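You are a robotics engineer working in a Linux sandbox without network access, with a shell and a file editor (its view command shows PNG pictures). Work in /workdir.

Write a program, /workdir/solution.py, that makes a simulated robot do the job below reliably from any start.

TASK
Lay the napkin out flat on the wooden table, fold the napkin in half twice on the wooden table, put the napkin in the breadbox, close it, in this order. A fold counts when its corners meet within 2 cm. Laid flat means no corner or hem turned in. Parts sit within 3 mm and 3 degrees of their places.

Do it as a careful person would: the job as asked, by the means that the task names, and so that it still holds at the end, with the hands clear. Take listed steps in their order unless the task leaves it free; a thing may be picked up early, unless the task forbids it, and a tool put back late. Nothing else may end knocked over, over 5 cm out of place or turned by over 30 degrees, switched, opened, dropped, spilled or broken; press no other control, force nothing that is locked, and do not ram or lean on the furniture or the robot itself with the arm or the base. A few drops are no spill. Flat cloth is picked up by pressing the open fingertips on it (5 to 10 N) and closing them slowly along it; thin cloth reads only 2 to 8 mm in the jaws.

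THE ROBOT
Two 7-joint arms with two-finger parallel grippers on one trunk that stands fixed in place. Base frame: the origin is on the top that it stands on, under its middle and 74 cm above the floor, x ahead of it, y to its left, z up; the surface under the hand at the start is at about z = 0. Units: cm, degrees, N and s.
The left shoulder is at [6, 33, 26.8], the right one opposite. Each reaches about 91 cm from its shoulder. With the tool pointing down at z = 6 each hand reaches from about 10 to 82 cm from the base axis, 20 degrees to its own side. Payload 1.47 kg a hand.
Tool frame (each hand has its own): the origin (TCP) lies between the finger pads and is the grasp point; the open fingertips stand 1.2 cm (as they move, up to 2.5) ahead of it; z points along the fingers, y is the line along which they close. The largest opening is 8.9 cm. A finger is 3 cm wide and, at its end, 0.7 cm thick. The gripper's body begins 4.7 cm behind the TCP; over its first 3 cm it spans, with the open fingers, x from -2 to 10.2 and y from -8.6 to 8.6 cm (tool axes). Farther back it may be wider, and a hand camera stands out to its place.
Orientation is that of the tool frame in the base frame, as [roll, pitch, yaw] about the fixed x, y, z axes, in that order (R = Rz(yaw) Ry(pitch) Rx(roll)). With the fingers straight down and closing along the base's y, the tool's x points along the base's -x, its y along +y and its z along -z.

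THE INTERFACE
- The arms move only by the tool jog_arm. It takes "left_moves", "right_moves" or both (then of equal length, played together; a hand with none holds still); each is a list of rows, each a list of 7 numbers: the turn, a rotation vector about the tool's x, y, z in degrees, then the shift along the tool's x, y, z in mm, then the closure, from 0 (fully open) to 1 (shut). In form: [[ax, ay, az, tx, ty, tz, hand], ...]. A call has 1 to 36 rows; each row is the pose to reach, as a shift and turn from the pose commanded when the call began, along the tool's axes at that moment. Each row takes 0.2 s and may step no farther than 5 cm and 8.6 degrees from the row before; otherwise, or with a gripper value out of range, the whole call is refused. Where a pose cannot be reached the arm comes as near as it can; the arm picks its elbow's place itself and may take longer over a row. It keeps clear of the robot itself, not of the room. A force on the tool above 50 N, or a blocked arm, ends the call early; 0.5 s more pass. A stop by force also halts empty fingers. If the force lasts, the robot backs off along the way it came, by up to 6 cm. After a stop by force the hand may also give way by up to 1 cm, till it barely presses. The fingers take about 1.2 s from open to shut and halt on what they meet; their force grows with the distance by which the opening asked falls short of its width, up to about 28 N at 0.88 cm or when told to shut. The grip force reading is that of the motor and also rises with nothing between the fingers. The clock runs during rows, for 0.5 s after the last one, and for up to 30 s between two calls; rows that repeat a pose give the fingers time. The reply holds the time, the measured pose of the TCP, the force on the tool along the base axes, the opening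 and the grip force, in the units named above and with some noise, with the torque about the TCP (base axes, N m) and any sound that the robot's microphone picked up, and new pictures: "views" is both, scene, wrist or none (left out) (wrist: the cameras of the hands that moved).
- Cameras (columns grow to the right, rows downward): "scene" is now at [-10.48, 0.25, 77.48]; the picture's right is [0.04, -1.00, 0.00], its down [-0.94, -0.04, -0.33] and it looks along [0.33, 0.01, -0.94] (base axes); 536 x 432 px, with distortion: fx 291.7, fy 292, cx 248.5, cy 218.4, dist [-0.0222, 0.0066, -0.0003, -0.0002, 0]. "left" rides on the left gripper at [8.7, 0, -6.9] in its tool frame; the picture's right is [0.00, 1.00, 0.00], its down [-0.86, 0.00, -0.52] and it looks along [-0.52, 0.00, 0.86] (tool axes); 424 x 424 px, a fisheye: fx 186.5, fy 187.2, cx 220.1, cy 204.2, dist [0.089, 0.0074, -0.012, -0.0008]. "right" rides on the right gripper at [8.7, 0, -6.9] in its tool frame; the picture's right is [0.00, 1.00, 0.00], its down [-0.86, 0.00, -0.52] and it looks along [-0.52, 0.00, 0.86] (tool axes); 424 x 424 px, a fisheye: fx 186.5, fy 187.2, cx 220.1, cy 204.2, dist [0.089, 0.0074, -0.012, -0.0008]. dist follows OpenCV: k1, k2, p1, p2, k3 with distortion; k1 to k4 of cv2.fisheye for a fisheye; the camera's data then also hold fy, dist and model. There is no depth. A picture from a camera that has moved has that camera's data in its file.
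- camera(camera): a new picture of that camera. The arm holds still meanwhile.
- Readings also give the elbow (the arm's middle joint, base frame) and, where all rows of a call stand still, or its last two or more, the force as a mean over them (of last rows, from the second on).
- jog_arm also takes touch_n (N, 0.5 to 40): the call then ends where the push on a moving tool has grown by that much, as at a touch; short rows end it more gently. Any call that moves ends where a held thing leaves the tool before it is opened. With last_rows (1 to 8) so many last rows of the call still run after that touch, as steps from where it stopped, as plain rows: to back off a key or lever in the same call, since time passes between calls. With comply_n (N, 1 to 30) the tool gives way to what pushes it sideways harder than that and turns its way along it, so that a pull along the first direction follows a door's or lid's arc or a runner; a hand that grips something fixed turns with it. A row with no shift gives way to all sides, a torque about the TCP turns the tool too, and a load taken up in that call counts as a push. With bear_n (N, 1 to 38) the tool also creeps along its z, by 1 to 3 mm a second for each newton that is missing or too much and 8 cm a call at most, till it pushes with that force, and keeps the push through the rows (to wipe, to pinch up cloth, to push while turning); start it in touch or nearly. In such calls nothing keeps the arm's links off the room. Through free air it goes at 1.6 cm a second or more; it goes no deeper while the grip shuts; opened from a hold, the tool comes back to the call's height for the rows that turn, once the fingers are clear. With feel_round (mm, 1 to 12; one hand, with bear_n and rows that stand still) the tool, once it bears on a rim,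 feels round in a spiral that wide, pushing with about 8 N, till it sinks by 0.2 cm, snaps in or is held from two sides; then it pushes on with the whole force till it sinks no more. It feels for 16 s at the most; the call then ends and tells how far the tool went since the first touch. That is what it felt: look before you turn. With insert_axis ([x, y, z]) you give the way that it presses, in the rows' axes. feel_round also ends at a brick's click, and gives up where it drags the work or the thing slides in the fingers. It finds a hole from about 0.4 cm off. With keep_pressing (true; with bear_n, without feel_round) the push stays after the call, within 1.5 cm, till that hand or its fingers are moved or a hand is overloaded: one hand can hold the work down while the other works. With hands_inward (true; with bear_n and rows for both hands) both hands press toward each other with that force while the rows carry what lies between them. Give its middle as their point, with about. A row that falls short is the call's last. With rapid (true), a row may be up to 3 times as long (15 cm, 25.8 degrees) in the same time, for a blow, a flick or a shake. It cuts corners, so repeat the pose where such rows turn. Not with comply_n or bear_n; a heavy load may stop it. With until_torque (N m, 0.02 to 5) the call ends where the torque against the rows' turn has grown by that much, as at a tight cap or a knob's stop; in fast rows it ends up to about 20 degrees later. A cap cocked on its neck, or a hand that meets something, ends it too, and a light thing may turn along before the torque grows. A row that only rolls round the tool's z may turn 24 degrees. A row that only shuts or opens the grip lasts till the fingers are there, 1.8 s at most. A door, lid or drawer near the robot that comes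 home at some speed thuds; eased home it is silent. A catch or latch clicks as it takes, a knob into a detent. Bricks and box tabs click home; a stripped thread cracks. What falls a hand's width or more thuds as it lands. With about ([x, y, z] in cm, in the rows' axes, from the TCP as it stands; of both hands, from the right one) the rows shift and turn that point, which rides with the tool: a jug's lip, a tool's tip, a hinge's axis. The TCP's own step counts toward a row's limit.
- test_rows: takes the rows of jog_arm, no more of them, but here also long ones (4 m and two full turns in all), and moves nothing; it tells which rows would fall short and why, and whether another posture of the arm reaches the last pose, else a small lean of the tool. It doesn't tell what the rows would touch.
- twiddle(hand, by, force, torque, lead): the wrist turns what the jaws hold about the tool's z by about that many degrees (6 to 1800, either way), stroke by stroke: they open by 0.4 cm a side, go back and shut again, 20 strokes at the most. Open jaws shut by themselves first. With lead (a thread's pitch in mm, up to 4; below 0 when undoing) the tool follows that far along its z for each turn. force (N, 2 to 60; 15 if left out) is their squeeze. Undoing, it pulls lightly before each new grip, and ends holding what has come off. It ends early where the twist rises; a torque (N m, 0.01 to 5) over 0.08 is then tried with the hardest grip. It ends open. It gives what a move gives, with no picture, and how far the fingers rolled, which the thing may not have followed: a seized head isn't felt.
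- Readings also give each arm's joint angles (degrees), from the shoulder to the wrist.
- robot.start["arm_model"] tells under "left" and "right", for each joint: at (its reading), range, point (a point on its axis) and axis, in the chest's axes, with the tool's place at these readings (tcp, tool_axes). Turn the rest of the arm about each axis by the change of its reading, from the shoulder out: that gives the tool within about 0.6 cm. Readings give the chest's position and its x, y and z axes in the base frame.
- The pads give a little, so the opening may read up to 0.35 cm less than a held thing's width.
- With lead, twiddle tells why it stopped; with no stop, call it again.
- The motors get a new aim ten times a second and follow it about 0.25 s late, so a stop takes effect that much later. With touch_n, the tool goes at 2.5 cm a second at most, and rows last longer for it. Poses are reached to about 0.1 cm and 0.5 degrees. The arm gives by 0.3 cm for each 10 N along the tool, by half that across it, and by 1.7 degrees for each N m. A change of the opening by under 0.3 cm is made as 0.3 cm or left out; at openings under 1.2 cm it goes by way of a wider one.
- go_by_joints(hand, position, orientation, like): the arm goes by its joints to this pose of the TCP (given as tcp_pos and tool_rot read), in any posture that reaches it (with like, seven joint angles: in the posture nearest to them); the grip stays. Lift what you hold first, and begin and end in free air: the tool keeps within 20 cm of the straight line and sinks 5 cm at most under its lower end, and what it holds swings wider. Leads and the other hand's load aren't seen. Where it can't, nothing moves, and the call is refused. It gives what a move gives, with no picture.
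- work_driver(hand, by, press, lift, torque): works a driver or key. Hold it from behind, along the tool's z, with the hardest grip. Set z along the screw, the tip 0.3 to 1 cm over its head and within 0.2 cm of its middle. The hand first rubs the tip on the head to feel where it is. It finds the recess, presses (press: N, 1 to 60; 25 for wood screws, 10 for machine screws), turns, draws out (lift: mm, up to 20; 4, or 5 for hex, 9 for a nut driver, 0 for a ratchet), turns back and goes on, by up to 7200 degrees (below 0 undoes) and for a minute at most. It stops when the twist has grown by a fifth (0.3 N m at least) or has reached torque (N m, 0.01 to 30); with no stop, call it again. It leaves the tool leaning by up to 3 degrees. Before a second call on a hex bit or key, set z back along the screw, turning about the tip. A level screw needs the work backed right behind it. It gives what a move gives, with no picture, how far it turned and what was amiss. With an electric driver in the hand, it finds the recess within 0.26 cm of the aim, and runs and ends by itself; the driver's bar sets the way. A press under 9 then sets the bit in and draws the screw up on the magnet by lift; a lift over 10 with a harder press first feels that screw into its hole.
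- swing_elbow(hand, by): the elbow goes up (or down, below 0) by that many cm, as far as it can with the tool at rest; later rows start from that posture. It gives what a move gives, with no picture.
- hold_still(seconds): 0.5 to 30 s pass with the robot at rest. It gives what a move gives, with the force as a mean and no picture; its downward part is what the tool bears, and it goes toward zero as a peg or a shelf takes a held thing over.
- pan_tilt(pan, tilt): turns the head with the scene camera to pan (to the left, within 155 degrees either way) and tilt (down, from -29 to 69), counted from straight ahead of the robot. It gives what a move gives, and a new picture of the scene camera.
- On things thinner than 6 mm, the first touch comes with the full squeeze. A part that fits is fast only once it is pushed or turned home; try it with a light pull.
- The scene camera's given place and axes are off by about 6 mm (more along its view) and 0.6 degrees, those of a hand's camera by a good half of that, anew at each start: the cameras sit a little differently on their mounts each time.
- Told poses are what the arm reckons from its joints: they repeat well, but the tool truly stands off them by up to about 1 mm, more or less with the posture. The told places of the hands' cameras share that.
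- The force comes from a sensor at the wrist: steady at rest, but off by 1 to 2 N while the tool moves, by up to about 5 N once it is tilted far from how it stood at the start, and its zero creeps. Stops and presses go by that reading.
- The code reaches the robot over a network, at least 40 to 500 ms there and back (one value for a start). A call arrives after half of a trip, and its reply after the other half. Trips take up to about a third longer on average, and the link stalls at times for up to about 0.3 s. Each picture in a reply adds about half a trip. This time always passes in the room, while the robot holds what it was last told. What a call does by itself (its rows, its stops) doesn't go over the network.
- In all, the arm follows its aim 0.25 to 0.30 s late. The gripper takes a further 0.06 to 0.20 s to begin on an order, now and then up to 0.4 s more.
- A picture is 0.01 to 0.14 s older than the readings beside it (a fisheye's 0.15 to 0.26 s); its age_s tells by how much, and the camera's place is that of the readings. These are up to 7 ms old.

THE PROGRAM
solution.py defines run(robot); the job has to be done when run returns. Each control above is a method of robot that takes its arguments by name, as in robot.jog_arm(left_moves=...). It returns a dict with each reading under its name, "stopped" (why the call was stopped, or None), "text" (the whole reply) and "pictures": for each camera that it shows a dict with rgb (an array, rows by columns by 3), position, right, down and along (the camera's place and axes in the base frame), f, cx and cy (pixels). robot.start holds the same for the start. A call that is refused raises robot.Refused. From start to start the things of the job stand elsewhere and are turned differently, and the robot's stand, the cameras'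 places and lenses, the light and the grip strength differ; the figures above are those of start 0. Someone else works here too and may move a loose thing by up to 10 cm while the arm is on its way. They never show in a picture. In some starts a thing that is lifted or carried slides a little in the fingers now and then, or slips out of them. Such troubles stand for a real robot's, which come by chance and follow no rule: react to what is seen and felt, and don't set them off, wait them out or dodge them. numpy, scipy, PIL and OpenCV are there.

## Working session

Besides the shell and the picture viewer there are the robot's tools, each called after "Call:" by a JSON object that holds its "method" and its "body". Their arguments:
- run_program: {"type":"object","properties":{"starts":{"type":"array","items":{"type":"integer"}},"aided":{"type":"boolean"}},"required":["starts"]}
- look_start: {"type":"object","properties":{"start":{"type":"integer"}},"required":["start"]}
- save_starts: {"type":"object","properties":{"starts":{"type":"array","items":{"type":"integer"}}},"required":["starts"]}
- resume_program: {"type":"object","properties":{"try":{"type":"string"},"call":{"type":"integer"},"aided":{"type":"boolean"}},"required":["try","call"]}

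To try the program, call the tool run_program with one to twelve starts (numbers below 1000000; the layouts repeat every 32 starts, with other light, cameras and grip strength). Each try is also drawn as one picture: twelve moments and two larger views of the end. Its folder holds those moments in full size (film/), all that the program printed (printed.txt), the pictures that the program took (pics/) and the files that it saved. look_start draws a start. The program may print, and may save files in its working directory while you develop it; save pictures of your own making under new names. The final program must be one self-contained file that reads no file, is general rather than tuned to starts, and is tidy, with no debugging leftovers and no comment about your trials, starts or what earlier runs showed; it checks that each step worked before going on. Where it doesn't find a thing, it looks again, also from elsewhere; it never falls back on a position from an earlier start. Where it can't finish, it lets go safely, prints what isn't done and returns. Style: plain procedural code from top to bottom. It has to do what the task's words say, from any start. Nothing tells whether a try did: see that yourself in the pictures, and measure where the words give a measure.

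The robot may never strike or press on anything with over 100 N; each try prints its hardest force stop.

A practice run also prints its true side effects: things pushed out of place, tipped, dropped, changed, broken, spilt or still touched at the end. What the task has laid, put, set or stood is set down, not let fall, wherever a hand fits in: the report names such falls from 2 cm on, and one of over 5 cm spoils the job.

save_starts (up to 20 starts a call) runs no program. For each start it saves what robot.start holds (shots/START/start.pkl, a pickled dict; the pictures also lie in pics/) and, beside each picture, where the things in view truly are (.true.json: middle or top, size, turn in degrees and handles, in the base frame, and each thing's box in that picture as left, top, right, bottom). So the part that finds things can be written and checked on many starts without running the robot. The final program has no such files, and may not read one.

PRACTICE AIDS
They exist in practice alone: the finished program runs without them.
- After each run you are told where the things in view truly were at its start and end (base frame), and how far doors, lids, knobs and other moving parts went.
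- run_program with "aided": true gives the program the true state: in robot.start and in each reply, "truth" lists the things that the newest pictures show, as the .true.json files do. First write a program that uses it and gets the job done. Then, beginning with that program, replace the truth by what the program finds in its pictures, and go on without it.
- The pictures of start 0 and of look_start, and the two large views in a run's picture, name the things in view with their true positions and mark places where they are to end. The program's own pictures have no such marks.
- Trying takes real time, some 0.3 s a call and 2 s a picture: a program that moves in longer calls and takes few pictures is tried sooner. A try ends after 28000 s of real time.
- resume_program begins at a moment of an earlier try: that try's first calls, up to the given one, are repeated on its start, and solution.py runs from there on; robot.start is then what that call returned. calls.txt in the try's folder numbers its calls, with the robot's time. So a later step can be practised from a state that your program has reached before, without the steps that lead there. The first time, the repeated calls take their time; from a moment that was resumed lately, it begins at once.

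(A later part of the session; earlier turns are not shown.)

```bash
cd /workdir; cat dev/main.py | sed -n 560,1071p
```

```text
        return None
    ends = [3 * i for i in np.unravel_index(far.argmax(), far.shape)]
    options = []
    for i, j in (ends, ends[::-1]):
        for way in (1, -1):
            run = min((hem_from(sv, j, way) - j) * way % n, 45)
            k = (j + way * run) % n
            axis = angle(o[k] - o[i])
            out = axis if run < 25 else axis + wrap(sv["heading"][(k - 8 * way) % n] - 90 - axis) * 0.7
            for pair, _, _ in assign((o[i] + 0.8 * unit(axis), axis + 180), (o[k] - 0.8 * unit(out), out)):
                options.append((run + 15 * (np.linalg.norm(o[j] - S["used"][-1]) > 15), pair))
    return max(options, key=lambda t: t[0])[1] if options else None


def best_tip(sv):
    """The place to hang the napkin from, a free corner if there is one, and its bearing."""
    o = sv["rim"]
    centre = o.mean(0)
    options = [(t["at"], t["out"], min(t["bend"], 90) / 10 + np.minimum(t["runs"], 7).sum()) for t in tips(sv, 40)]
    options += [(o[i], sv["heading"][i] - 90, -10) for i in range(0, len(o), 10)]
    options += [(p + unit(out) * BITE, out, -30) for p in (centre + o[::20]) / 2 for out in (0, 90)]
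    merit = lambda t: t[2] + 0.5 * np.linalg.norm(t[0] - centre) + (1.5 if centre[0] < 24 else 0) * (t[0][0] - centre[0]) - 2 * max(0, 22 - np.linalg.norm(t[0] - BITE * unit(t[1]) - BASE["left"])) - 12 * sum(np.linalg.norm(t[0] - q) < 8 for q in S["used"])
    options = [t for t in options if can_pinch("left", t[0], t[1])]
    if not options:
        raise Trouble("no part of the napkin can be reached")
    return max(options, key=merit)[:2]


def take(pair):
    pinch({h: (*grip, cam_for(h, *grip)) for h, grip in pair.items()})


def lay_flat(last=None):
    """Works the napkin open until it lies flat and square, and gives its rectangle."""
    before, pulls, ease, nearly = 0, 1, 0.4, False
    while S["rounds"] > 0 and time.time() - S["t0"] < S["real"] + 170 * nearly:
        S["rounds"] -= 1
        try:
            if zone()[1] < middle()[1] + 20 and (last or zone()[1] - zone()[0] < 46):
                push_lid_aside()
            sv = find_napkin("u%02d" % (ROUNDS - S["rounds"]))
            r = rectangle(sv["rim"])
            turned = [c for c, short in r["short"].items() if short > 1.6]
            if lies_open(r) and lies_well(r):
                r, flaws = inspect(r)
                turned = [c for c in CORNERS if flaws[c] > 0.97 + ease / 3]
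                _, (least, _), (most, _) = diagonals(r)
                square = least > max(46.75, most - 0.8) - ease / 2
                if not turned and square and min(r["sides"].min() + 0.35, (r["sides"][:2] + r["sides"][2:]).min() / 2) > 33.25 - ease:
                    return r
                if not turned and not square and pulls < 2:
                    log("-> square")
                    pulls += 1
                    square_up(r)
                    continue
                ease = min(ease + 0.12, 0.6)
            merit, hem, side = best_hem(sv)
            ends = long_way(sv) if last == "drape" else None
            pair = open_hem(r, turned) if nearly_open(r) else None
            nearly = r["area"] > 850 and time.time() - S["t0"] < S["real"] - 100
            if pair:
                log("-> open", turned, pair)
                last, before, pulls, S["side"] = "spread", 0, 0, -1
                take(pair)
                spread(-1, SKEW, TAUT)
            elif hem and r["area"] > 340 and (last or r["area"] > 450) and merit > (0.58 if ends else 0.45) and (last != "spread" or r["area"] > min(before + 40, 950)):
                log("-> spread", round(merit, 2), side, hem)
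                last, before, S["side"] = "spread", r["area"], side
                take(hem)
                spread(side, SKEW, TAUT)
            elif ends:
                log("-> long way", ends)
                last, S["side"] = "long", 0
                take(ends)
                spread(-1, 90, min(span()[2] + 5, 38))
            else:
                tip, out = best_tip(sv)
                log("-> drape", tip.round(1), round(out))
                last = "drape"
                drape(tip, out)
        except Trouble as e:
            log("   TROUBLE:", e)
            before = 0
            recover()
    raise Trouble("the napkin would not lie flat")


def overview(tag, xy, z):
    view = look(tag, xy, z)
    update_things(view)
    return {**rectangle(outline(cloth_mask(view))), "view": view}


def waves(view, spot, across):
    """The check pattern on each side of a spot as a complex number, its phase counted from the spot along this bearing."""
    u, v = np.meshgrid(3.4 + np.arange(40) * CHECK / 20, np.arange(-1.1, 1.2, 0.2))
    found = []
    for s in (u, -u):
        pts = spot + s[..., None] * unit(across) + v[..., None] * unit(across + 90)
        red, seen = np.minimum(sample(view["red"], pts), 0.7), sample(view["ok"], pts) > 0.9
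        red = (red - (red * seen).sum() / (seen.sum() + 1)) * seen
        found.append((red * np.exp(-2j * np.pi * s / CHECK)).mean())
    return np.array(found)


def waves_under(h, spot, across):
    return waves(top_view(picture(h, "ridge"), 0.3), spot, across)


def drift(before, now, gathered):
    """How far the line between the two sides has gone to the left, when each should have come in by half of what was gathered."""
    moved = wrap(np.angle(before / (now + 1e-9)) * CHECK / (2 * np.pi) + [gathered / 2, -gathered / 2], CHECK)
    log("   servo moved", (moved - [gathered / 2, -gathered / 2]).round(2), "amp", abs(before).round(2), abs(now).round(2))
    return moved.mean() * (abs(now).min() > 0.02)


def in_place(hands):
    return dict.fromkeys(hands, np.zeros(2))


def lengths(tag):
    if "truth" in S:
        k = np.array(S["truth"]["napkin"]["own_corners"])[:, :2] - S["right"][:2]
        _, line, gap = span()
        a, b = k @ unit(line), k @ unit(line + 90)
        if gap > 20:
            log("  == true", tag, *(f"{h} w {width(h)} off {(b[m].max() + b[m].min()) / 2:+.2f} long {np.ptp(b[m]):.1f} k {a[m][b[m].argmin()] - a[m][b[m].argmax()]:+.1f} |" for h, m in (("left", a > 15), ("right", a < 15))))
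        else:
            log("  == true", tag, "w", width("left"), width("right"), "off", np.round([(b[i] + b[j]) / 2 for i, j in ((0, 1), (2, 3), (0, 3), (1, 2)) if abs(b[i] - b[j]) > 10], 2), "along", a.round(1), "across", b.round(1))


def middle_of(found):
    """How far to the left the napkin's middle line runs, which lies between two rows of checks."""
    return -np.angle(-found.prod()) * CHECK / (4 * np.pi)


def take_middle(r):
    """Pinches the napkin up along its middle line; the checks show whether both sides came in alike."""
    ends = {h: (r["corners"][45 * s] + r["corners"][135 * s]) / 2 for h, s in SIDES}
    line = angle(ends["left"] - ends["right"])
    poses, before = reach_over({h: (ends[h] - 1.7 * s * unit(line), line) for h, s in SIDES}, 5.2), {}
    for h in HANDS:
        before[h] = waves_under(h, poses[h][:2], line + 90)
        mid = middle_of(before[h])
        before[h] = before[h] * np.exp(2j * np.pi * mid / CHECK)
        poses[h] = off(poses[h], (mid - 0.1) * unit(line + 90))
        log("   aim", h, round(mid, 2), poses[h][:2].round(2))
    lengths("hover")
    descend(poses)
    press(HANDS, 5.2)
    gather(in_place(HANDS), 5.2)
    misses = [drift(before[h], waves_under(h, S[h][:2], line + 90), 4.7 - width(h)) for h in HANDS]
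    log("  == misses", np.round(misses, 2)); lengths("pinched")
    if min(map(width, HANDS)) < 0.135 or np.abs(misses).max() > 0.45 + leeway():
        let_go(HANDS)
        raise Trouble("the napkin was not caught by its middle")


def propped():
    """Whether the top of the ridge props the right hand's jaws open; the inner layer would then drop out."""
    return width("right") > 0.85


def take_strip(r):
    """Gathers the strip into a ridge midway between its open corners, and near the upper layer's middle. A low ridge comes first, so that the layers bend together; the checks then show where the line has gone, and the hands gather the rest from there."""
    c = r["corners"]
    line = angle(0.7 * (c[45] - c[-45]) + 0.3 * (c[135] - c[-135])) - 90
    far, across = (c[45] + c[-45]) / 2, unit(line + 90)
    spots = {"left": far + (((c[135] + c[-135]) / 2 - far) @ unit(line) + 1.7) * unit(line), "right": far - 1.7 * unit(line)}
    upper = {h: middle_of(waves(r["view"], spots[h], line + 90)) - 0.12 for h in HANDS}
    rest = {"left": 0.4 * upper["left"], "right": np.clip(upper["right"], -0.2, 0.2)}
    spots = {h: spots[h] + (upper[h] - rest[h]) * across for h in HANDS}
    log("  == upper", np.round(list(upper.values()), 2))
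    gone = lambda h, xy, gathered: drift(waves(r["view"], spots[h], line + 90), waves_under(h, xy, line + 90), gathered)
    poses = reach_over({h: (spots[h], line + 90 + 90 * s) for h, s in SIDES}, 5.3)
    descend(poses)
    press(HANDS, 5.3)
    gather(in_place(HANDS), 5.3, 2.7)
    play({h: [shifted(h, dz=0.3), shifted(h, dz=0.9), shifted(h, dz=2.5)] for h in HANDS}, dict.fromkeys(HANDS, closure(3.1)))
    move({h: [at(poses[h], 9)] * 2 for h in HANDS}, grips=dict.fromkeys(HANDS, closure(5.4)))
    poses = {h: off(poses[h], across * (0.15 + gone(h, spots[h], 2.2))) for h in HANDS}
    lengths("hover")
    descend(poses)
    press(HANDS, 5.4)
    gather(in_place(HANDS), 5.4)
    log("  == misses", [round(gone(h, S[h][:2], 7.1 - width(h)), 2) for h in HANDS]); lengths("pinched")
    if propped():
        h = "right"
        shift = 0.55 * np.sign(rest[h] + gone(h, S[h][:2], 7.1 - width(h)))
        let_go([h], 1.7)
        play({h: [shifted(h, dz=0.9)] * 2})
        play({h: [off(S[h], shift * across)] * 3}, {h: closure(2.9)})
        press([h], 2.9)
        gather(in_place([h]), 2.9)
        log("  == regathered", shift); lengths("pinched"); picture(h, "regather")
    if min(map(width, HANDS)) < 0.05:
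        raise Trouble("a pinch came up empty")


def held_line(pull=0.3):
    """Gives a function for the two hands' poses as they carry a line between them: its middle, height and bearing, and the hands' lean."""
    (_, line, gap), cams = span(), {h: S[h][3] for h in HANDS}
    return lambda xy, z, to, lean=(0, 0), pull=pull: {h: q + np.r_[0, 0, 0, 0, lean] for h, q in abreast(np.asarray(xy, float), z, to, gap + pull, {h: cams[h] + to - line for h in HANDS}).items()}


def leave(way, tall, opening, floor=0.0, down=18):
    """Lets go of a ridge and lays it over this way with the back finger, like a flap, down to this slope."""
    let_go(HANDS, opening)
    arc = [(0, tall)] + [(opening / 2 - 0.1 + tall * c, tall * s) for c, s in map(unit, np.linspace(80, down, 4))]
    move({h: [at(off(S[h], along * unit(way)), floor + 2.35 + z) for along, z in arc + [(arc[-1][0], 8.5)]] for h in HANDS}, 1.5)


def state(tag, new=True):
    if S.get("peek"):
        if new:
            picture("left", tag)
        if "truth" in S:
            k = np.array(S["truth"]["napkin"]["own_corners"])
            log("  ==", tag, "call", S["n"], "w", width("left"), width("right"), "k0", k[0], "rel0", (k[1:] - k[0]).round(1).tolist(), "top", S["truth"]["napkin"]["top_z"], "max", pairs()[5].round(1))


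def fold_once(r):
    """Lifts the napkin by its middle line and draws it in over the table's far edge, which combs the halves together. It is laid down aslant, so that the wrists can turn the next fold to that edge too."""
    take_middle(r)
    (mid, line, _), stage = span(), held_line()
    end = np.array([0.6 * S["edge"] - 0.9, max(27, zone()[0] + 27)])
    arc = lambda turn: end + 38 * (unit(90 - SLANT) - unit(90 - turn))
    out = lambda beyond, z: stage([S["edge"] + beyond, arc(0)[1]], z, 90)
    carry(together(stage(mid, 20, line), out(5.5, 22), out(5.5, 22)), 2.5); state("Ah")
    carry(together(out(5.5, 8), out(3, 4.6), *[stage(arc(SLANT * t), z, 90 - SLANT * t) for t, z in ((0, 4), (0.25, 3.7), (0.5, 3.6), (0.75, 3.5), (1, 3.4))]), 2); state("Ad")
    leave(180 - SLANT, 1.5, 3.6)
    r = overview("Aend", [36, end[1] - 3], 26); state("Ae", False)
    return r


def fold_again(r):
    """Lifts the strip by its middle and draws it in over the far edge in the same way."""
    take_strip(r); state("Bp", False)
    (mid, line, _), stage = span(), held_line()
    out = lambda beyond, z: stage([S["edge"] + beyond, max(15, zone()[0] + 18)], z, 90)
    carry(together(stage(mid, 18.5, line), out(5, 20), out(5, 20)), 2.5); state("Bh")
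    raise_elbows(HANDS)
    carry(together(out(5, 8), out(2.5, 4.8), out(-1, 4.2), out(-8, 3.7), out(-17.5, 3.4)), 2); state("Bd")
    root = span()[0]
    leave(180, 3.0, 3.0, down=35)
    r = overview("Bend", root + [1, 0], 18); state("Be", False)
    S["root"] = ((r["corners"][45] + r["corners"][-45]) / 2 - root)[0]
    log("   root", round(S["root"], 2))
    return r


def scoop(h, pose, out, opening):
    """One finger pins the flap's root while the other scoops the flap up; if that props the right hand's jaws open, it bites deeper."""
    descend({h: pose})
    for again in (False, True):
        press([h], opening)
        gather({h: (0.08 * again - 0.48) * out}, opening, roll=out)
        log("  == scoop", h, again, width(h))
        if again or h == "left" or not propped():
            break
        gather({h: -0.48 * out}, width(h), 3.0, out)
        move({h: [shifted(h, dz=1.5), off(pose, -0.7 * out, 1.2)]}, 1.5, grips={h: closure(3.0)})
        let_go([h], opening)
    if width(h) < 0.1:
        raise Trouble("the folded napkin was missed")


def take_flap(r):
    """Takes the folded napkin by the flap along its last fold, one hand after the other, so that each can stand upright for it."""
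    c, opening = r["corners"], 6.0
    line = angle(c[45] + c[135] - c[-45] - c[-135])
    line = (line + angle(c[135] - c[-135])) / 2
    out = unit(line + 90)
    start = (c[45] + c[-45]) / 2 @ out + S["root"] + opening / 2 - 0.6
    ends = {"left": c[135] - 1.7 * unit(line), "right": c[-135] + 1.9 * unit(line)}
    poses = reach_over({h: (ends[h] + (start - ends[h] @ out) * out, line - 90 + 90 * s) for h, s in SIDES}, opening, dict.fromkeys(HANDS, 2.3 * out))
    aside = np.r_[0, 0, 0, 0, give_way("right", line - 180, 0)]
    move({"left": off(S["left"], 6 * unit(line)), "right": S["right"] - aside})
    scoop("right", poses["right"] - aside, out, opening)
    if S.get("peek"):
        picture("right", "Cr")
    move({"left": at(poses["left"], 9), "right": off(S["right"] + aside, -0.36 * unit(line), 0.3)})
    scoop("left", poses["left"], out, opening); state("Cp")


def retake(r):
    take_flap(r)
    (mid, line, _), stage = span(), held_line()
    out = lambda beyond, z: stage([S["edge"] + beyond, max(15, zone()[0] + 18)], z, 90)
    carry(together(stage(mid - 8 * unit(line + 90), 19.5, line), out(5, 20), out(5, 20)), 2); state("Ch"); picture("right", "Chr")
    raise_elbows(HANDS)
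    carry(together(out(5, 8), out(2.5, 4.8), out(-1, 4.2), out(-8, 3.7), out(-17.5, 3.4)), 2)
    root = span()[0]
    leave(180, 3.0, 3.0, down=35)
    r = overview("Bend", root + [1, 0], 18); state("Be", False)
    S["root"] = ((r["corners"][45] + r["corners"][-45]) / 2 - root)[0]
    log("   root", round(S["root"], 2))
    return r


def stow(r):
    """Lifts the folded napkin and draws it into the box over the far rim."""
    if time.time() - S["t0"] < 1650:
        r = retake(r)
    take_flap(r)
    (mid, line, _), stage, hang = span(), held_line(0.25), S["root"] + 6.5
    box, yaw = S["box"][:2], S["box"][2]
    past = lambda s, z: stage(box + s * unit(yaw), z, yaw + 90)
    beyond = min(S["edge"] + 5, BASE["left"][0] + np.sqrt(72**2 - (BASE["left"][1] - box[1] - 7) ** 2)) - box[0]
    carry(together(stage(mid - 8 * unit(line + 90), hang - 1, line), stage([box[0] + beyond, mid[1]], hang, 90), past(beyond, hang), past(beyond, hang)), 2); state("Ch"); picture("right", "Chr")
    raise_elbows(HANDS)
    carry(together(past(beyond, 11.5), past(3, 11.5), past(0, 9), past(-3, 5.8), past(-4.8, 4.2), past(-5.8, 3.9)), 2); state("Cd")
    leave(yaw + 180, 2.3, 2.3, 0.6, 45)
    go("left", P(box - [2, 0], 19, 0), 0)
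    pic = picture("left", "Cend"); state("Ce", False); lid_truth()
    return rectangle(outline(cloth_mask(top_view(pic, 1.0))))


def in_box_axes(xy):
    """How far from the box's middle, by the larger of the two ways along its walls."""
    return np.abs((xy - S["box"][:2]) @ unit(S["box"][2] + np.array([0, 90]))).max(-1)


def measure(name):
    """The top of the box or lid as fit_square gives it, seen from straight above."""
    for high, cam in ((0, 0), (0, 0), (10, 0), (0, 0), (0, 0), (0, 40), (0, -40), (0, 80)):
        z = RIM if name == "box" else np.interp(in_box_axes(S["lid"][:2]), [0.5, 1, 11, 13, 23, 24], PLATE + np.array([RIM - 0.6, RIM, RIM, 3, 2.5, 0]))
        aim = S[name][:2].copy()
        go("left", P(aim - 4 * unit(cam), z + 14 + high, cam), 0)
        pic = picture("left", name)
        seen, knob = find_knob(top_view(pic, z + KNOB), S["lid"], 16 + high) if name == "lid" else (0, None)
        score, place = find_square(top_view(pic, 0), z, *((knob, 3) if seen > 0.3 else (S[name], 12 + high)))
        fit = fit_square(pic, place[:2], place[2], z) if score > 0.25 else None
        log("   measure", name, round(seen, 2), round(score, 2), place.round(1), None if fit is None else fit.round(2)); lid_truth()
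        if score > 0.25:
            S[name] = place if fit is None else fit[:3]
        if fit is not None and not high and np.linalg.norm(fit[:2] - aim) < 2.5:
            return fit
    raise Trouble(f"the {name} can't be made out")


def take_lid():
    """Grips the lid's knob, and gives the height of the hand at which the lid would stand on the table."""
    for _ in range(4):
        fit = measure("lid")
        pose = P(fit[:2] - KNOB * np.radians(fit[4:]) / 2, fit[3] + KNOB - 0.2, fit[2])
        move({"left": at(pose, pose[2] + 4.5)}, grips={"left": closure(6.5)})
        if not move({"left": pose}, 1.0, touch_n=5)["stopped"]:
            play({"left": [S["left"]] * 2}, grips={"left": 1})
            show("knob", "left")
            if 2.6 < width("left") < 3.7:
                return S["left"][2] - (fit[3] - PLATE) * (fit[3] > PLATE + 0.6)
        leave_lid()
    raise Trouble("the lid's knob was missed")


def leave_lid():
    S["lid"][:2] = S["left"][:2]
    let_go(["left"], 6.5)
    move({"left": shifted("left", dz=6)})


def push_lid_aside():
    """Slides the lid to the left, to make room for the napkin."""
    rise()
    park_right()
    take_lid()
    move({"left": shifted("left", dy=middle()[1] + 22 - zone()[1])}, 2.5)
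    leave_lid()


def beside_box(z, gap=3.0):
    return P(S["box"][:2] + (SIDE + gap) * unit(S["box"][2] + 90), z, S["box"][2])


def set_lid_beside(low):
    """Takes the held lid off the box and stands it on the table, well clear of it."""
    carry({"left": [at(S["left"], low + RIM + 2), beside_box(low + RIM + 2), beside_box(low + 2), beside_box(low + 2, 12)]}, 3)
    move({"left": beside_box(low - 0.5, 12)}, 0.4, touch_n=3)


def seat_lid(low):
    """Carries the held lid over the box, lines it up by sight, and works it down into the rim; tells whether it sank in."""
    h, box = "left", S["box"]
    above = P(box[:2], low + RIM + 2, box[2])
    carry({h: [at(S[h], low + 1), beside_box(low + 1), beside_box(above[2]), above, above]}, 3)
    for _ in range(4):
        fit = fit_square(picture(h, "held"), S[h][:2], S[h][3], S[h][2] - low + PLATE)
        log("   held", None if fit is None else fit.round(2), S[h].round(2)); lid_truth()
        if fit is None:
            break
        if np.linalg.norm(fit[4:]) > 2.5:
            return False
        miss = box - fit[:3] + HELD_BIAS
        if np.linalg.norm(miss[:2]) < 0.07 and abs(miss[2]) < 0.45:
            break
        goal = S[h] + [miss[0], miss[1], 0, miss[2], 0, 0]
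        carry({h: [goal, goal]})
    slid = 0 if fit is None else S[h][2] - low + PLATE + 0.2 - fit[3]
    on_rim = low + RIM + slid * (abs(slid) > 0.35)
    carry({h: at(S[h], on_rim - 1.2)}, 0.4, touch_n=3)
    show("touch", h)
    centre = S[h]
    for wide in (0.25, 0.55):
        rows = [[*wide * min(1, a / 360) * unit(a), 0, 2.4 * wide * unit(2.4 * a)[1], 0, 0] for a in range(0, 900, 45)] + [np.zeros(6)] * 2
        play({h: [at(centre + row, S[h][2]) for row in rows]}, bear_n=6)
        show("wiggled", h); log("   sunk", round(S[h][2] - on_rim, 2), "slid", round(slid, 2))
        if -1.2 < S[h][2] - on_rim < -0.55:
            break
    return -1.5 < S[h][2] - on_rim < -0.3


def close_box(tries=3):
    """Puts the lid on the box, until it is seen to sit in place."""
    for _ in range(tries):
        try:
            if in_box_axes(S["lid"][:2]) < SIDE + 6:
                set_lid_beside(take_lid())
                leave_lid()
            box = measure("box")
            low = take_lid()
            sunk = seat_lid(low)
            if not sunk:
                set_lid_beside(low)
            leave_lid()
            if sunk:
                miss = measure("lid") - box
                log("   seat", miss.round(2))
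                if np.linalg.norm(miss[:2]) < 0.9 and abs(miss[2]) < 2.5 and miss[3] < 0.88 and np.linalg.norm(miss[4:]) < 1.1:
                    return
        except Trouble as e:
            log("   TROUBLE:", e)
            if S["grip"]["left"] > 0.97:
                if width("left") > 2:
                    move({"left": at(S["left"], 3.5)}, 0.5, touch_n=3)
                leave_lid()
    raise Trouble("the lid would not sit on the box")


ROUNDS = 40
STEPS = ("laying the napkin flat", "the first fold", "the second fold", "putting it in the breadbox", "closing the breadbox")


def pairs():
    k = np.array(S["truth"]["napkin"]["own_corners"])
    return np.sort(np.linalg.norm(k[:, None] - k, axis=2)[np.triu_indices(4, 1)])


def run(robot):
    begin(robot)
    S.update(rounds=ROUNDS, real=1480, t0=time.time(), used=[], peek=True, second=5.4, out={}, done=0)
    try:
        survey_table()
        job()
    except Trouble as e:
        log("GAVE UP", e)
        print(f"Stopped, because {e}. Not done: {', '.join(STEPS[S['done']:])}.")
    try:
        recover()
        rise(18)
    except Trouble as e:
        print(f"The hands may not be clear, because {e}.")
    show("end")


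def leeway():
    """How much is overlooked once there are few rounds left to start anew."""
    return 1.5


def is_strip(r):
    across, along, more = r["sides"][[0, 2]], r["sides"][[1, 3]], leeway()
    return abs(r["yaw"] + SLANT) < 10 and np.abs(across - 17.1).max() < 0.72 + more and np.abs(along - 34.1).max() < 0.9 + more and r["dent"] < 1.1 + more


def fanned(r):
    """How far the layers stand out at the corner where the napkin's four corners lie; they are about twice as far apart."""
    log("   fanned", round(np.linalg.norm(np.maximum(r["sides"][2:] - 17.1, 0)) + max(0, r["short"][-45] - 0.5), 2))
    return np.linalg.norm(np.maximum(r["sides"][2:] - 17.1, 0)) + max(0, r["short"][-45] - 0.5)


def is_packet(r):
    return abs(r["yaw"]) < 25 and np.abs(r["sides"] - 17).max() < 1.3 + leeway() and r["dent"] < 1.6 + leeway() and fanned(r) < 1.0 + leeway()


def is_stowed(r):
    inside = in_box_axes(np.array(list(r["corners"].values()))).max() < SIDE / 2 - 0.2
    return inside and r["sides"].min() > 13 and fanned(r) < 1.15 + 2 * leeway()


def job():
    """Does the steps in their order and checks each; a fold that came out badly is opened and made anew."""
    steps = ((lambda r: lay_flat(), bool), (fold_once, is_strip), (fold_again, is_packet), (stow, is_stowed))
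    r = None
    while S["done"] < len(steps):
        step, check = steps[S["done"]]
        try:
            r = step(r)
            ok = check(r)
            log("CHECK", S["done"], ok)
            S["done"] = S["done"] + 1 if ok else 0
        except Trouble as e:
            log("   TROUBLE:", e)
            if S["done"] == 0:
                raise
            recover()
            S["rounds"] -= 1
            r = rectangle(find_napkin("again")["rim"])
            if not (S["done"] == 3 and S["rounds"] > -3 and is_packet(r) and in_box_axes(r["corners"][-45]) > SIDE / 2 + 1.5):
                S["done"] = 0
        log("DONE", S["done"])
    log("STOWED")
```

```bash
cd /workdir; cat dev/base.py
```

```text
import time
import numpy as np
import cv2
from scipy.spatial.transform import Rotation as Rot

S = {}
np.set_printoptions(suppress=True, linewidth=200)


def log(*a):
    with open("log.txt", "a") as f:
        print(*a, file=f)

HANDS = ("left", "right")
BASE = {"left": np.array([6.0, 33.0]), "right": np.array([6.0, -33.0])}


class Trouble(Exception):
    pass


def unit(deg):
    return np.array([np.cos(np.radians(deg)), np.sin(np.radians(deg))])


def angle(v):
    return float(np.degrees(np.arctan2(v[1], v[0])))


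def wrap(a, period=360.0):
    return (a + period / 2) % period - period / 2


def rotation(pose):
    """pose = [x, y, z, cam, tx, ty]: cam is the bearing of the hand's camera from the fingers, (tx, ty) the lean of the hand's top in degrees."""
    lean = Rot.from_rotvec([-pose[5], pose[4], 0.0], degrees=True)
    return (lean * Rot.from_euler("z", pose[3], degrees=True)).as_matrix() @ np.diag([1.0, -1.0, -1.0])


def P(xy, z, cam, lean=(0.0, 0.0)):
    return np.array([xy[0], xy[1], z, cam, lean[0], lean[1]], float)


def twist(h, xy, cam):
    return wrap(cam - angle(np.asarray(xy[:2]) - BASE[h]))


def note(r):
    S["n"] = S.get("n", -1) + 1
    if "time_s" in r:
        S["last"] = r
    for h in HANDS:
        if h + "_tcp_pos" in r:
            p = np.array(r[h + "_tcp_pos"], float)
            R = Rot.from_euler("xyz", r[h + "_tool_rot"], degrees=True).as_matrix()
            up = -R[:, 2]
            lean = up[:2] / (np.linalg.norm(up[:2]) + 1e-9) * np.degrees(np.arccos(np.clip(up[2], -1, 1)))
            cam = angle(Rot.from_rotvec([lean[1], -lean[0], 0.0], degrees=True).apply(R[:, 0]))
            tw = twist(h, p, cam)
            roll = r[h + "_joint angles"][6] * (1 if h == "left" else -1)
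            S[h] = P(p, p[2], angle(p[:2] - BASE[h]) + roll + wrap(tw - roll), lean)
    if "truth" in r:
        tr = r["truth"]
        for t in (tr["things"] if isinstance(tr, dict) else tr):
            S.setdefault("truth", {})[t["name"]] = t
    return r


def begin(robot):
    S["robot"] = robot
    note(robot.start)
    S["grip"] = {h: float(np.clip(1 - robot.start[h + "_grip_width"] / 8.9, 0, 1)) if robot.start[h + "_grip_force"] < 10 else 1.0 for h in HANDS}


def rows_for(h, poses, grips):
    p0, R0 = S[h][:3], rotation(S[h])
    return [[*map(float, Rot.from_matrix(R0.T @ rotation(q)).as_rotvec(degrees=True)), *map(float, R0.T @ (q[:3] - p0) * 10), float(g)] for q, g in zip(poses, grips)]


def play(paths, grips=None, **kw):
    n = len(next(iter(paths.values())))
    grips = grips or {}
    grips = {h: np.broadcast_to(grips.get(h, S["grip"][h]), n) for h in paths}
    for i in range(0, max(n - 1, 1), 35):
        args = {h + "_moves": rows_for(h, paths[h][i:i + 36], grips[h][i:i + 36]) for h in paths}
        S["grip"].update({h: float(grips[h][i:i + 36][-1]) for h in paths})
        try:
            r = note(S["robot"].jog_arm(**args, views="none", **kw))
        except S["robot"].Refused as e:
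            raise Trouble(f"a move was refused ({e})")
        if r["stopped"]:
            if "touch_n" not in kw:
                log("   STOPPED:", r["stopped"], *((h, S[h].round(0), r[h + "_elbow"], r[h + "_joint angles"]) for h in paths))
            break
    for h in paths:
        e = np.linalg.norm(S[h][:3] - paths[h][-1][:3])
        if e > 0.95 and not r["stopped"] and "bear_n" not in kw:
            log("   SHORT", h, e, paths[h][-1].round(1), S[h].round(1), [l for l in r["text"].split("\n") if not l.startswith(("left_", "right_", "chest", "head", "time"))])
    return r


def between(h, a, b, t, curved):
    q = a + (b - a) * t
    if curved:
        u, v = a[:2] - BASE[h], b[:2] - BASE[h]
        q[:2] = BASE[h] + unit(angle(u) * (1 - t) + angle(v) * t) * (np.linalg.norm(u) * (1 - t) + np.linalg.norm(v) * t)
    return q


def sideways(h):
    """How far the elbow stands to the left of the plane in which the arm reaches out."""
    return (S["last"][h + "_elbow"][:2] - BASE[h]) @ unit(angle(S[h][:2] - BASE[h]) + 90)


def off_the_wall(h, q, aside):
    """Leans the hand away from its base where the elbow, which stands so far aside, would else swing back to the wall behind the table."""
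    out = q[:2] - BASE[h]
    way, more = unit(angle(out)), np.arange(0.0, 40.0)
    c, s = unit(-q[4:] @ way - more)
    wr, wz = np.linalg.norm(out) - 24.7 * s - 7.6 * c, q[2] + 24.7 * c - 7.6 * s - 26.8
    d = np.clip(np.hypot(wr, wz), 14, 64.5)
    elbow = 29.8 * np.sin(np.arctan2(wr, wz) - np.arccos((29.8**2 + d * d - 35.1**2) / (2 * 29.8 * d)))
    least = (S.get("edge", 60) - 71.5 + aside * way[1] + 4 * abs(way[1])) / max(way[0], 0.1)
    return q + np.r_[0, 0, 0, 0, way * np.interp(min(least, -7), np.maximum.accumulate(elbow), more)]


def route(goals, step=4.0, turn=7.5, curved=False):
    """Rows through each hand's poses, played together, none longer than step or turning more than turn."""
    goals = {h: (g if isinstance(g, list) else [g]) for h, g in goals.items()}
    paths = {h: [S[h]] for h in goals}
    for k in range(max(len(g) for g in goals.values())):
        fine = {}
        for h, g in goals.items():
            q = g[min(k, len(g) - 1)].copy()
            q[3] = angle(q[:2] - BASE[h]) + twist(h, q, q[3])
            fine[h] = np.array([paths[h][-1]] + [off_the_wall(h, between(h, paths[h][-1], q, t, curved), sideways(h)) for t in np.arange(1, 21) / 20])
        steps = np.diff(list(fine.values()), axis=1)
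        cost = np.maximum(np.linalg.norm(steps[..., :3], axis=2) / step, np.linalg.norm(steps[..., 3:], axis=2) / turn).max(0)
        cost = np.r_[0, np.cumsum(cost + 1e-6)]
        for h in goals:
            paths[h] += [np.array([np.interp(c, cost, col) for col in fine[h].T]) for c in np.linspace(0, cost[-1], int(cost[-1]) + 2)[1:]]
    return {h: p[1:] for h, p in paths.items()}


def move(goals, step=4.0, turn=7.5, curved=False, **kw):
    return play(route(goals, step, turn, curved), **kw)


def shifted(h, dx=0.0, dy=0.0, dz=0.0):
    return S[h] + [dx, dy, dz, 0, 0, 0]


def closure(width):
    return float(np.clip(1 - width / 8.9, 0, 1))


def show(tag, *hands):
    r = S["last"]
    log(f"[{tag}] call={S['n']} t={r.get('time_s')} real={time.time() - S.setdefault('t0', time.time()):.0f}")
    for h in hands:
        log("    ", h, S[h].round(1), *(f"{k}={r.get(h + '_' + k)}" for k in ("force", "moment", "grip_width", "elbow")))


def nap():
    t = S.get("truth", {}).get("napkin")
    if t:
        k = np.array(t["own_corners"])
        d = np.linalg.norm(k[:, None] - k, axis=2)[np.triu_indices(4, 1)]
        log("     napkin", t["own_corners"], t["lies_open"], t["top_z"], "apart", np.sort(d).round(1))
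    return t


def lid_truth():
    for name in ("breadbox", "breadbox lid"):
        t = S.get("truth", {}).get(name)
        if t:
            log("     true", name, t.get("centre"), t.get("yaw"), t.get("tilt"), t.get("foot_top_z"))


def snap(cam, tag="pic"):
    pic = note(S["robot"].camera(camera=cam))["pictures"][cam]
    keep(pic, tag)
    return pic


def keep(pic, tag):
    import pickle
    pickle.dump({"pic": pic, "truth": S.get("truth"), "hands": {h: S[h] for h in HANDS}, "S": {k: S[k] for k in ("mount", "box", "lid", "edge") if k in S}}, open(f"k{S['n']:03d}_{tag}.pkl", "wb"))


def air(h, xy, z, cam):
    """A pose that leans toward the arm's base as far as its reach needs."""
    out = np.asarray(xy[:2], float) - BASE[h]
    r = np.linalg.norm(out)
    for t in range(0, 85):
        c, s = unit(t)
        if np.hypot(r - 24.7 * s - 7.6 * c, z + 24.7 * c - 7.6 * s - 26.8) < 61:
            break
    return P(xy, z, cam, -out / r * t)


def posture(h, pose):
    """Joint angles near the pose with the elbow straight up."""
    out = pose[:2] - BASE[h]
    r = np.linalg.norm(out)
    t = -pose[4:] @ out / r
    c, s = unit(t)
    wr, wz = r - 24.7 * s - 7.6 * c, pose[2] + 24.7 * c - 7.6 * s - 26.8
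    d = np.clip(np.hypot(wr, wz), 14, 64.5)
    j4 = 202.9 - np.degrees(np.arccos((29.8**2 + 35.1**2 - d * d) / (2 * 29.8 * 35.1)))
    j2 = np.degrees(np.arctan2(wr, wz) - np.arccos((29.8**2 + d * d - 35.1**2) / (2 * 29.8 * d))) - 10.2
    side = -1 if h == "left" else 1
    return [float(a) for a in (side * angle(out), j2, 0, j4, 0, 180 - j4 - j2 + t, -side * twist(h, pose, pose[3]))]


def raise_elbows(hands, aside=4):
    """Brings elbows that have wandered aside back up."""
    for h in hands:
        before = sideways(h)
        if abs(before) > aside:
            try:
                t, p = S["last"]["time_s"], S[h]
                note(S["robot"].swing_elbow(hand=h, by=15))
                log("   elbow", h, round(before, 1), "->", round(sideways(h), 1), "dt", round(S["last"]["time_s"] - t, 1), (S[h] - p).round(1), S["last"]["stopped"])
            except S["robot"].Refused as e:
                log("   elbow refused", h, round(before, 1), e)


def swing(h, pose):
    pose = off_the_wall(h, pose, 0)
    try:
        r = note(S["robot"].go_by_joints(hand=h, position=[float(a) for a in pose[:3]], orientation=[float(a) for a in Rot.from_matrix(rotation(pose)).as_euler("xyz", degrees=True)], like=posture(h, pose)))
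        if r["stopped"]:
            log("   swing stopped", r["stopped"])
    except S["robot"].Refused as e:
        log("   swing refused", h, pose.round(1), e)
        move({h: pose})
```

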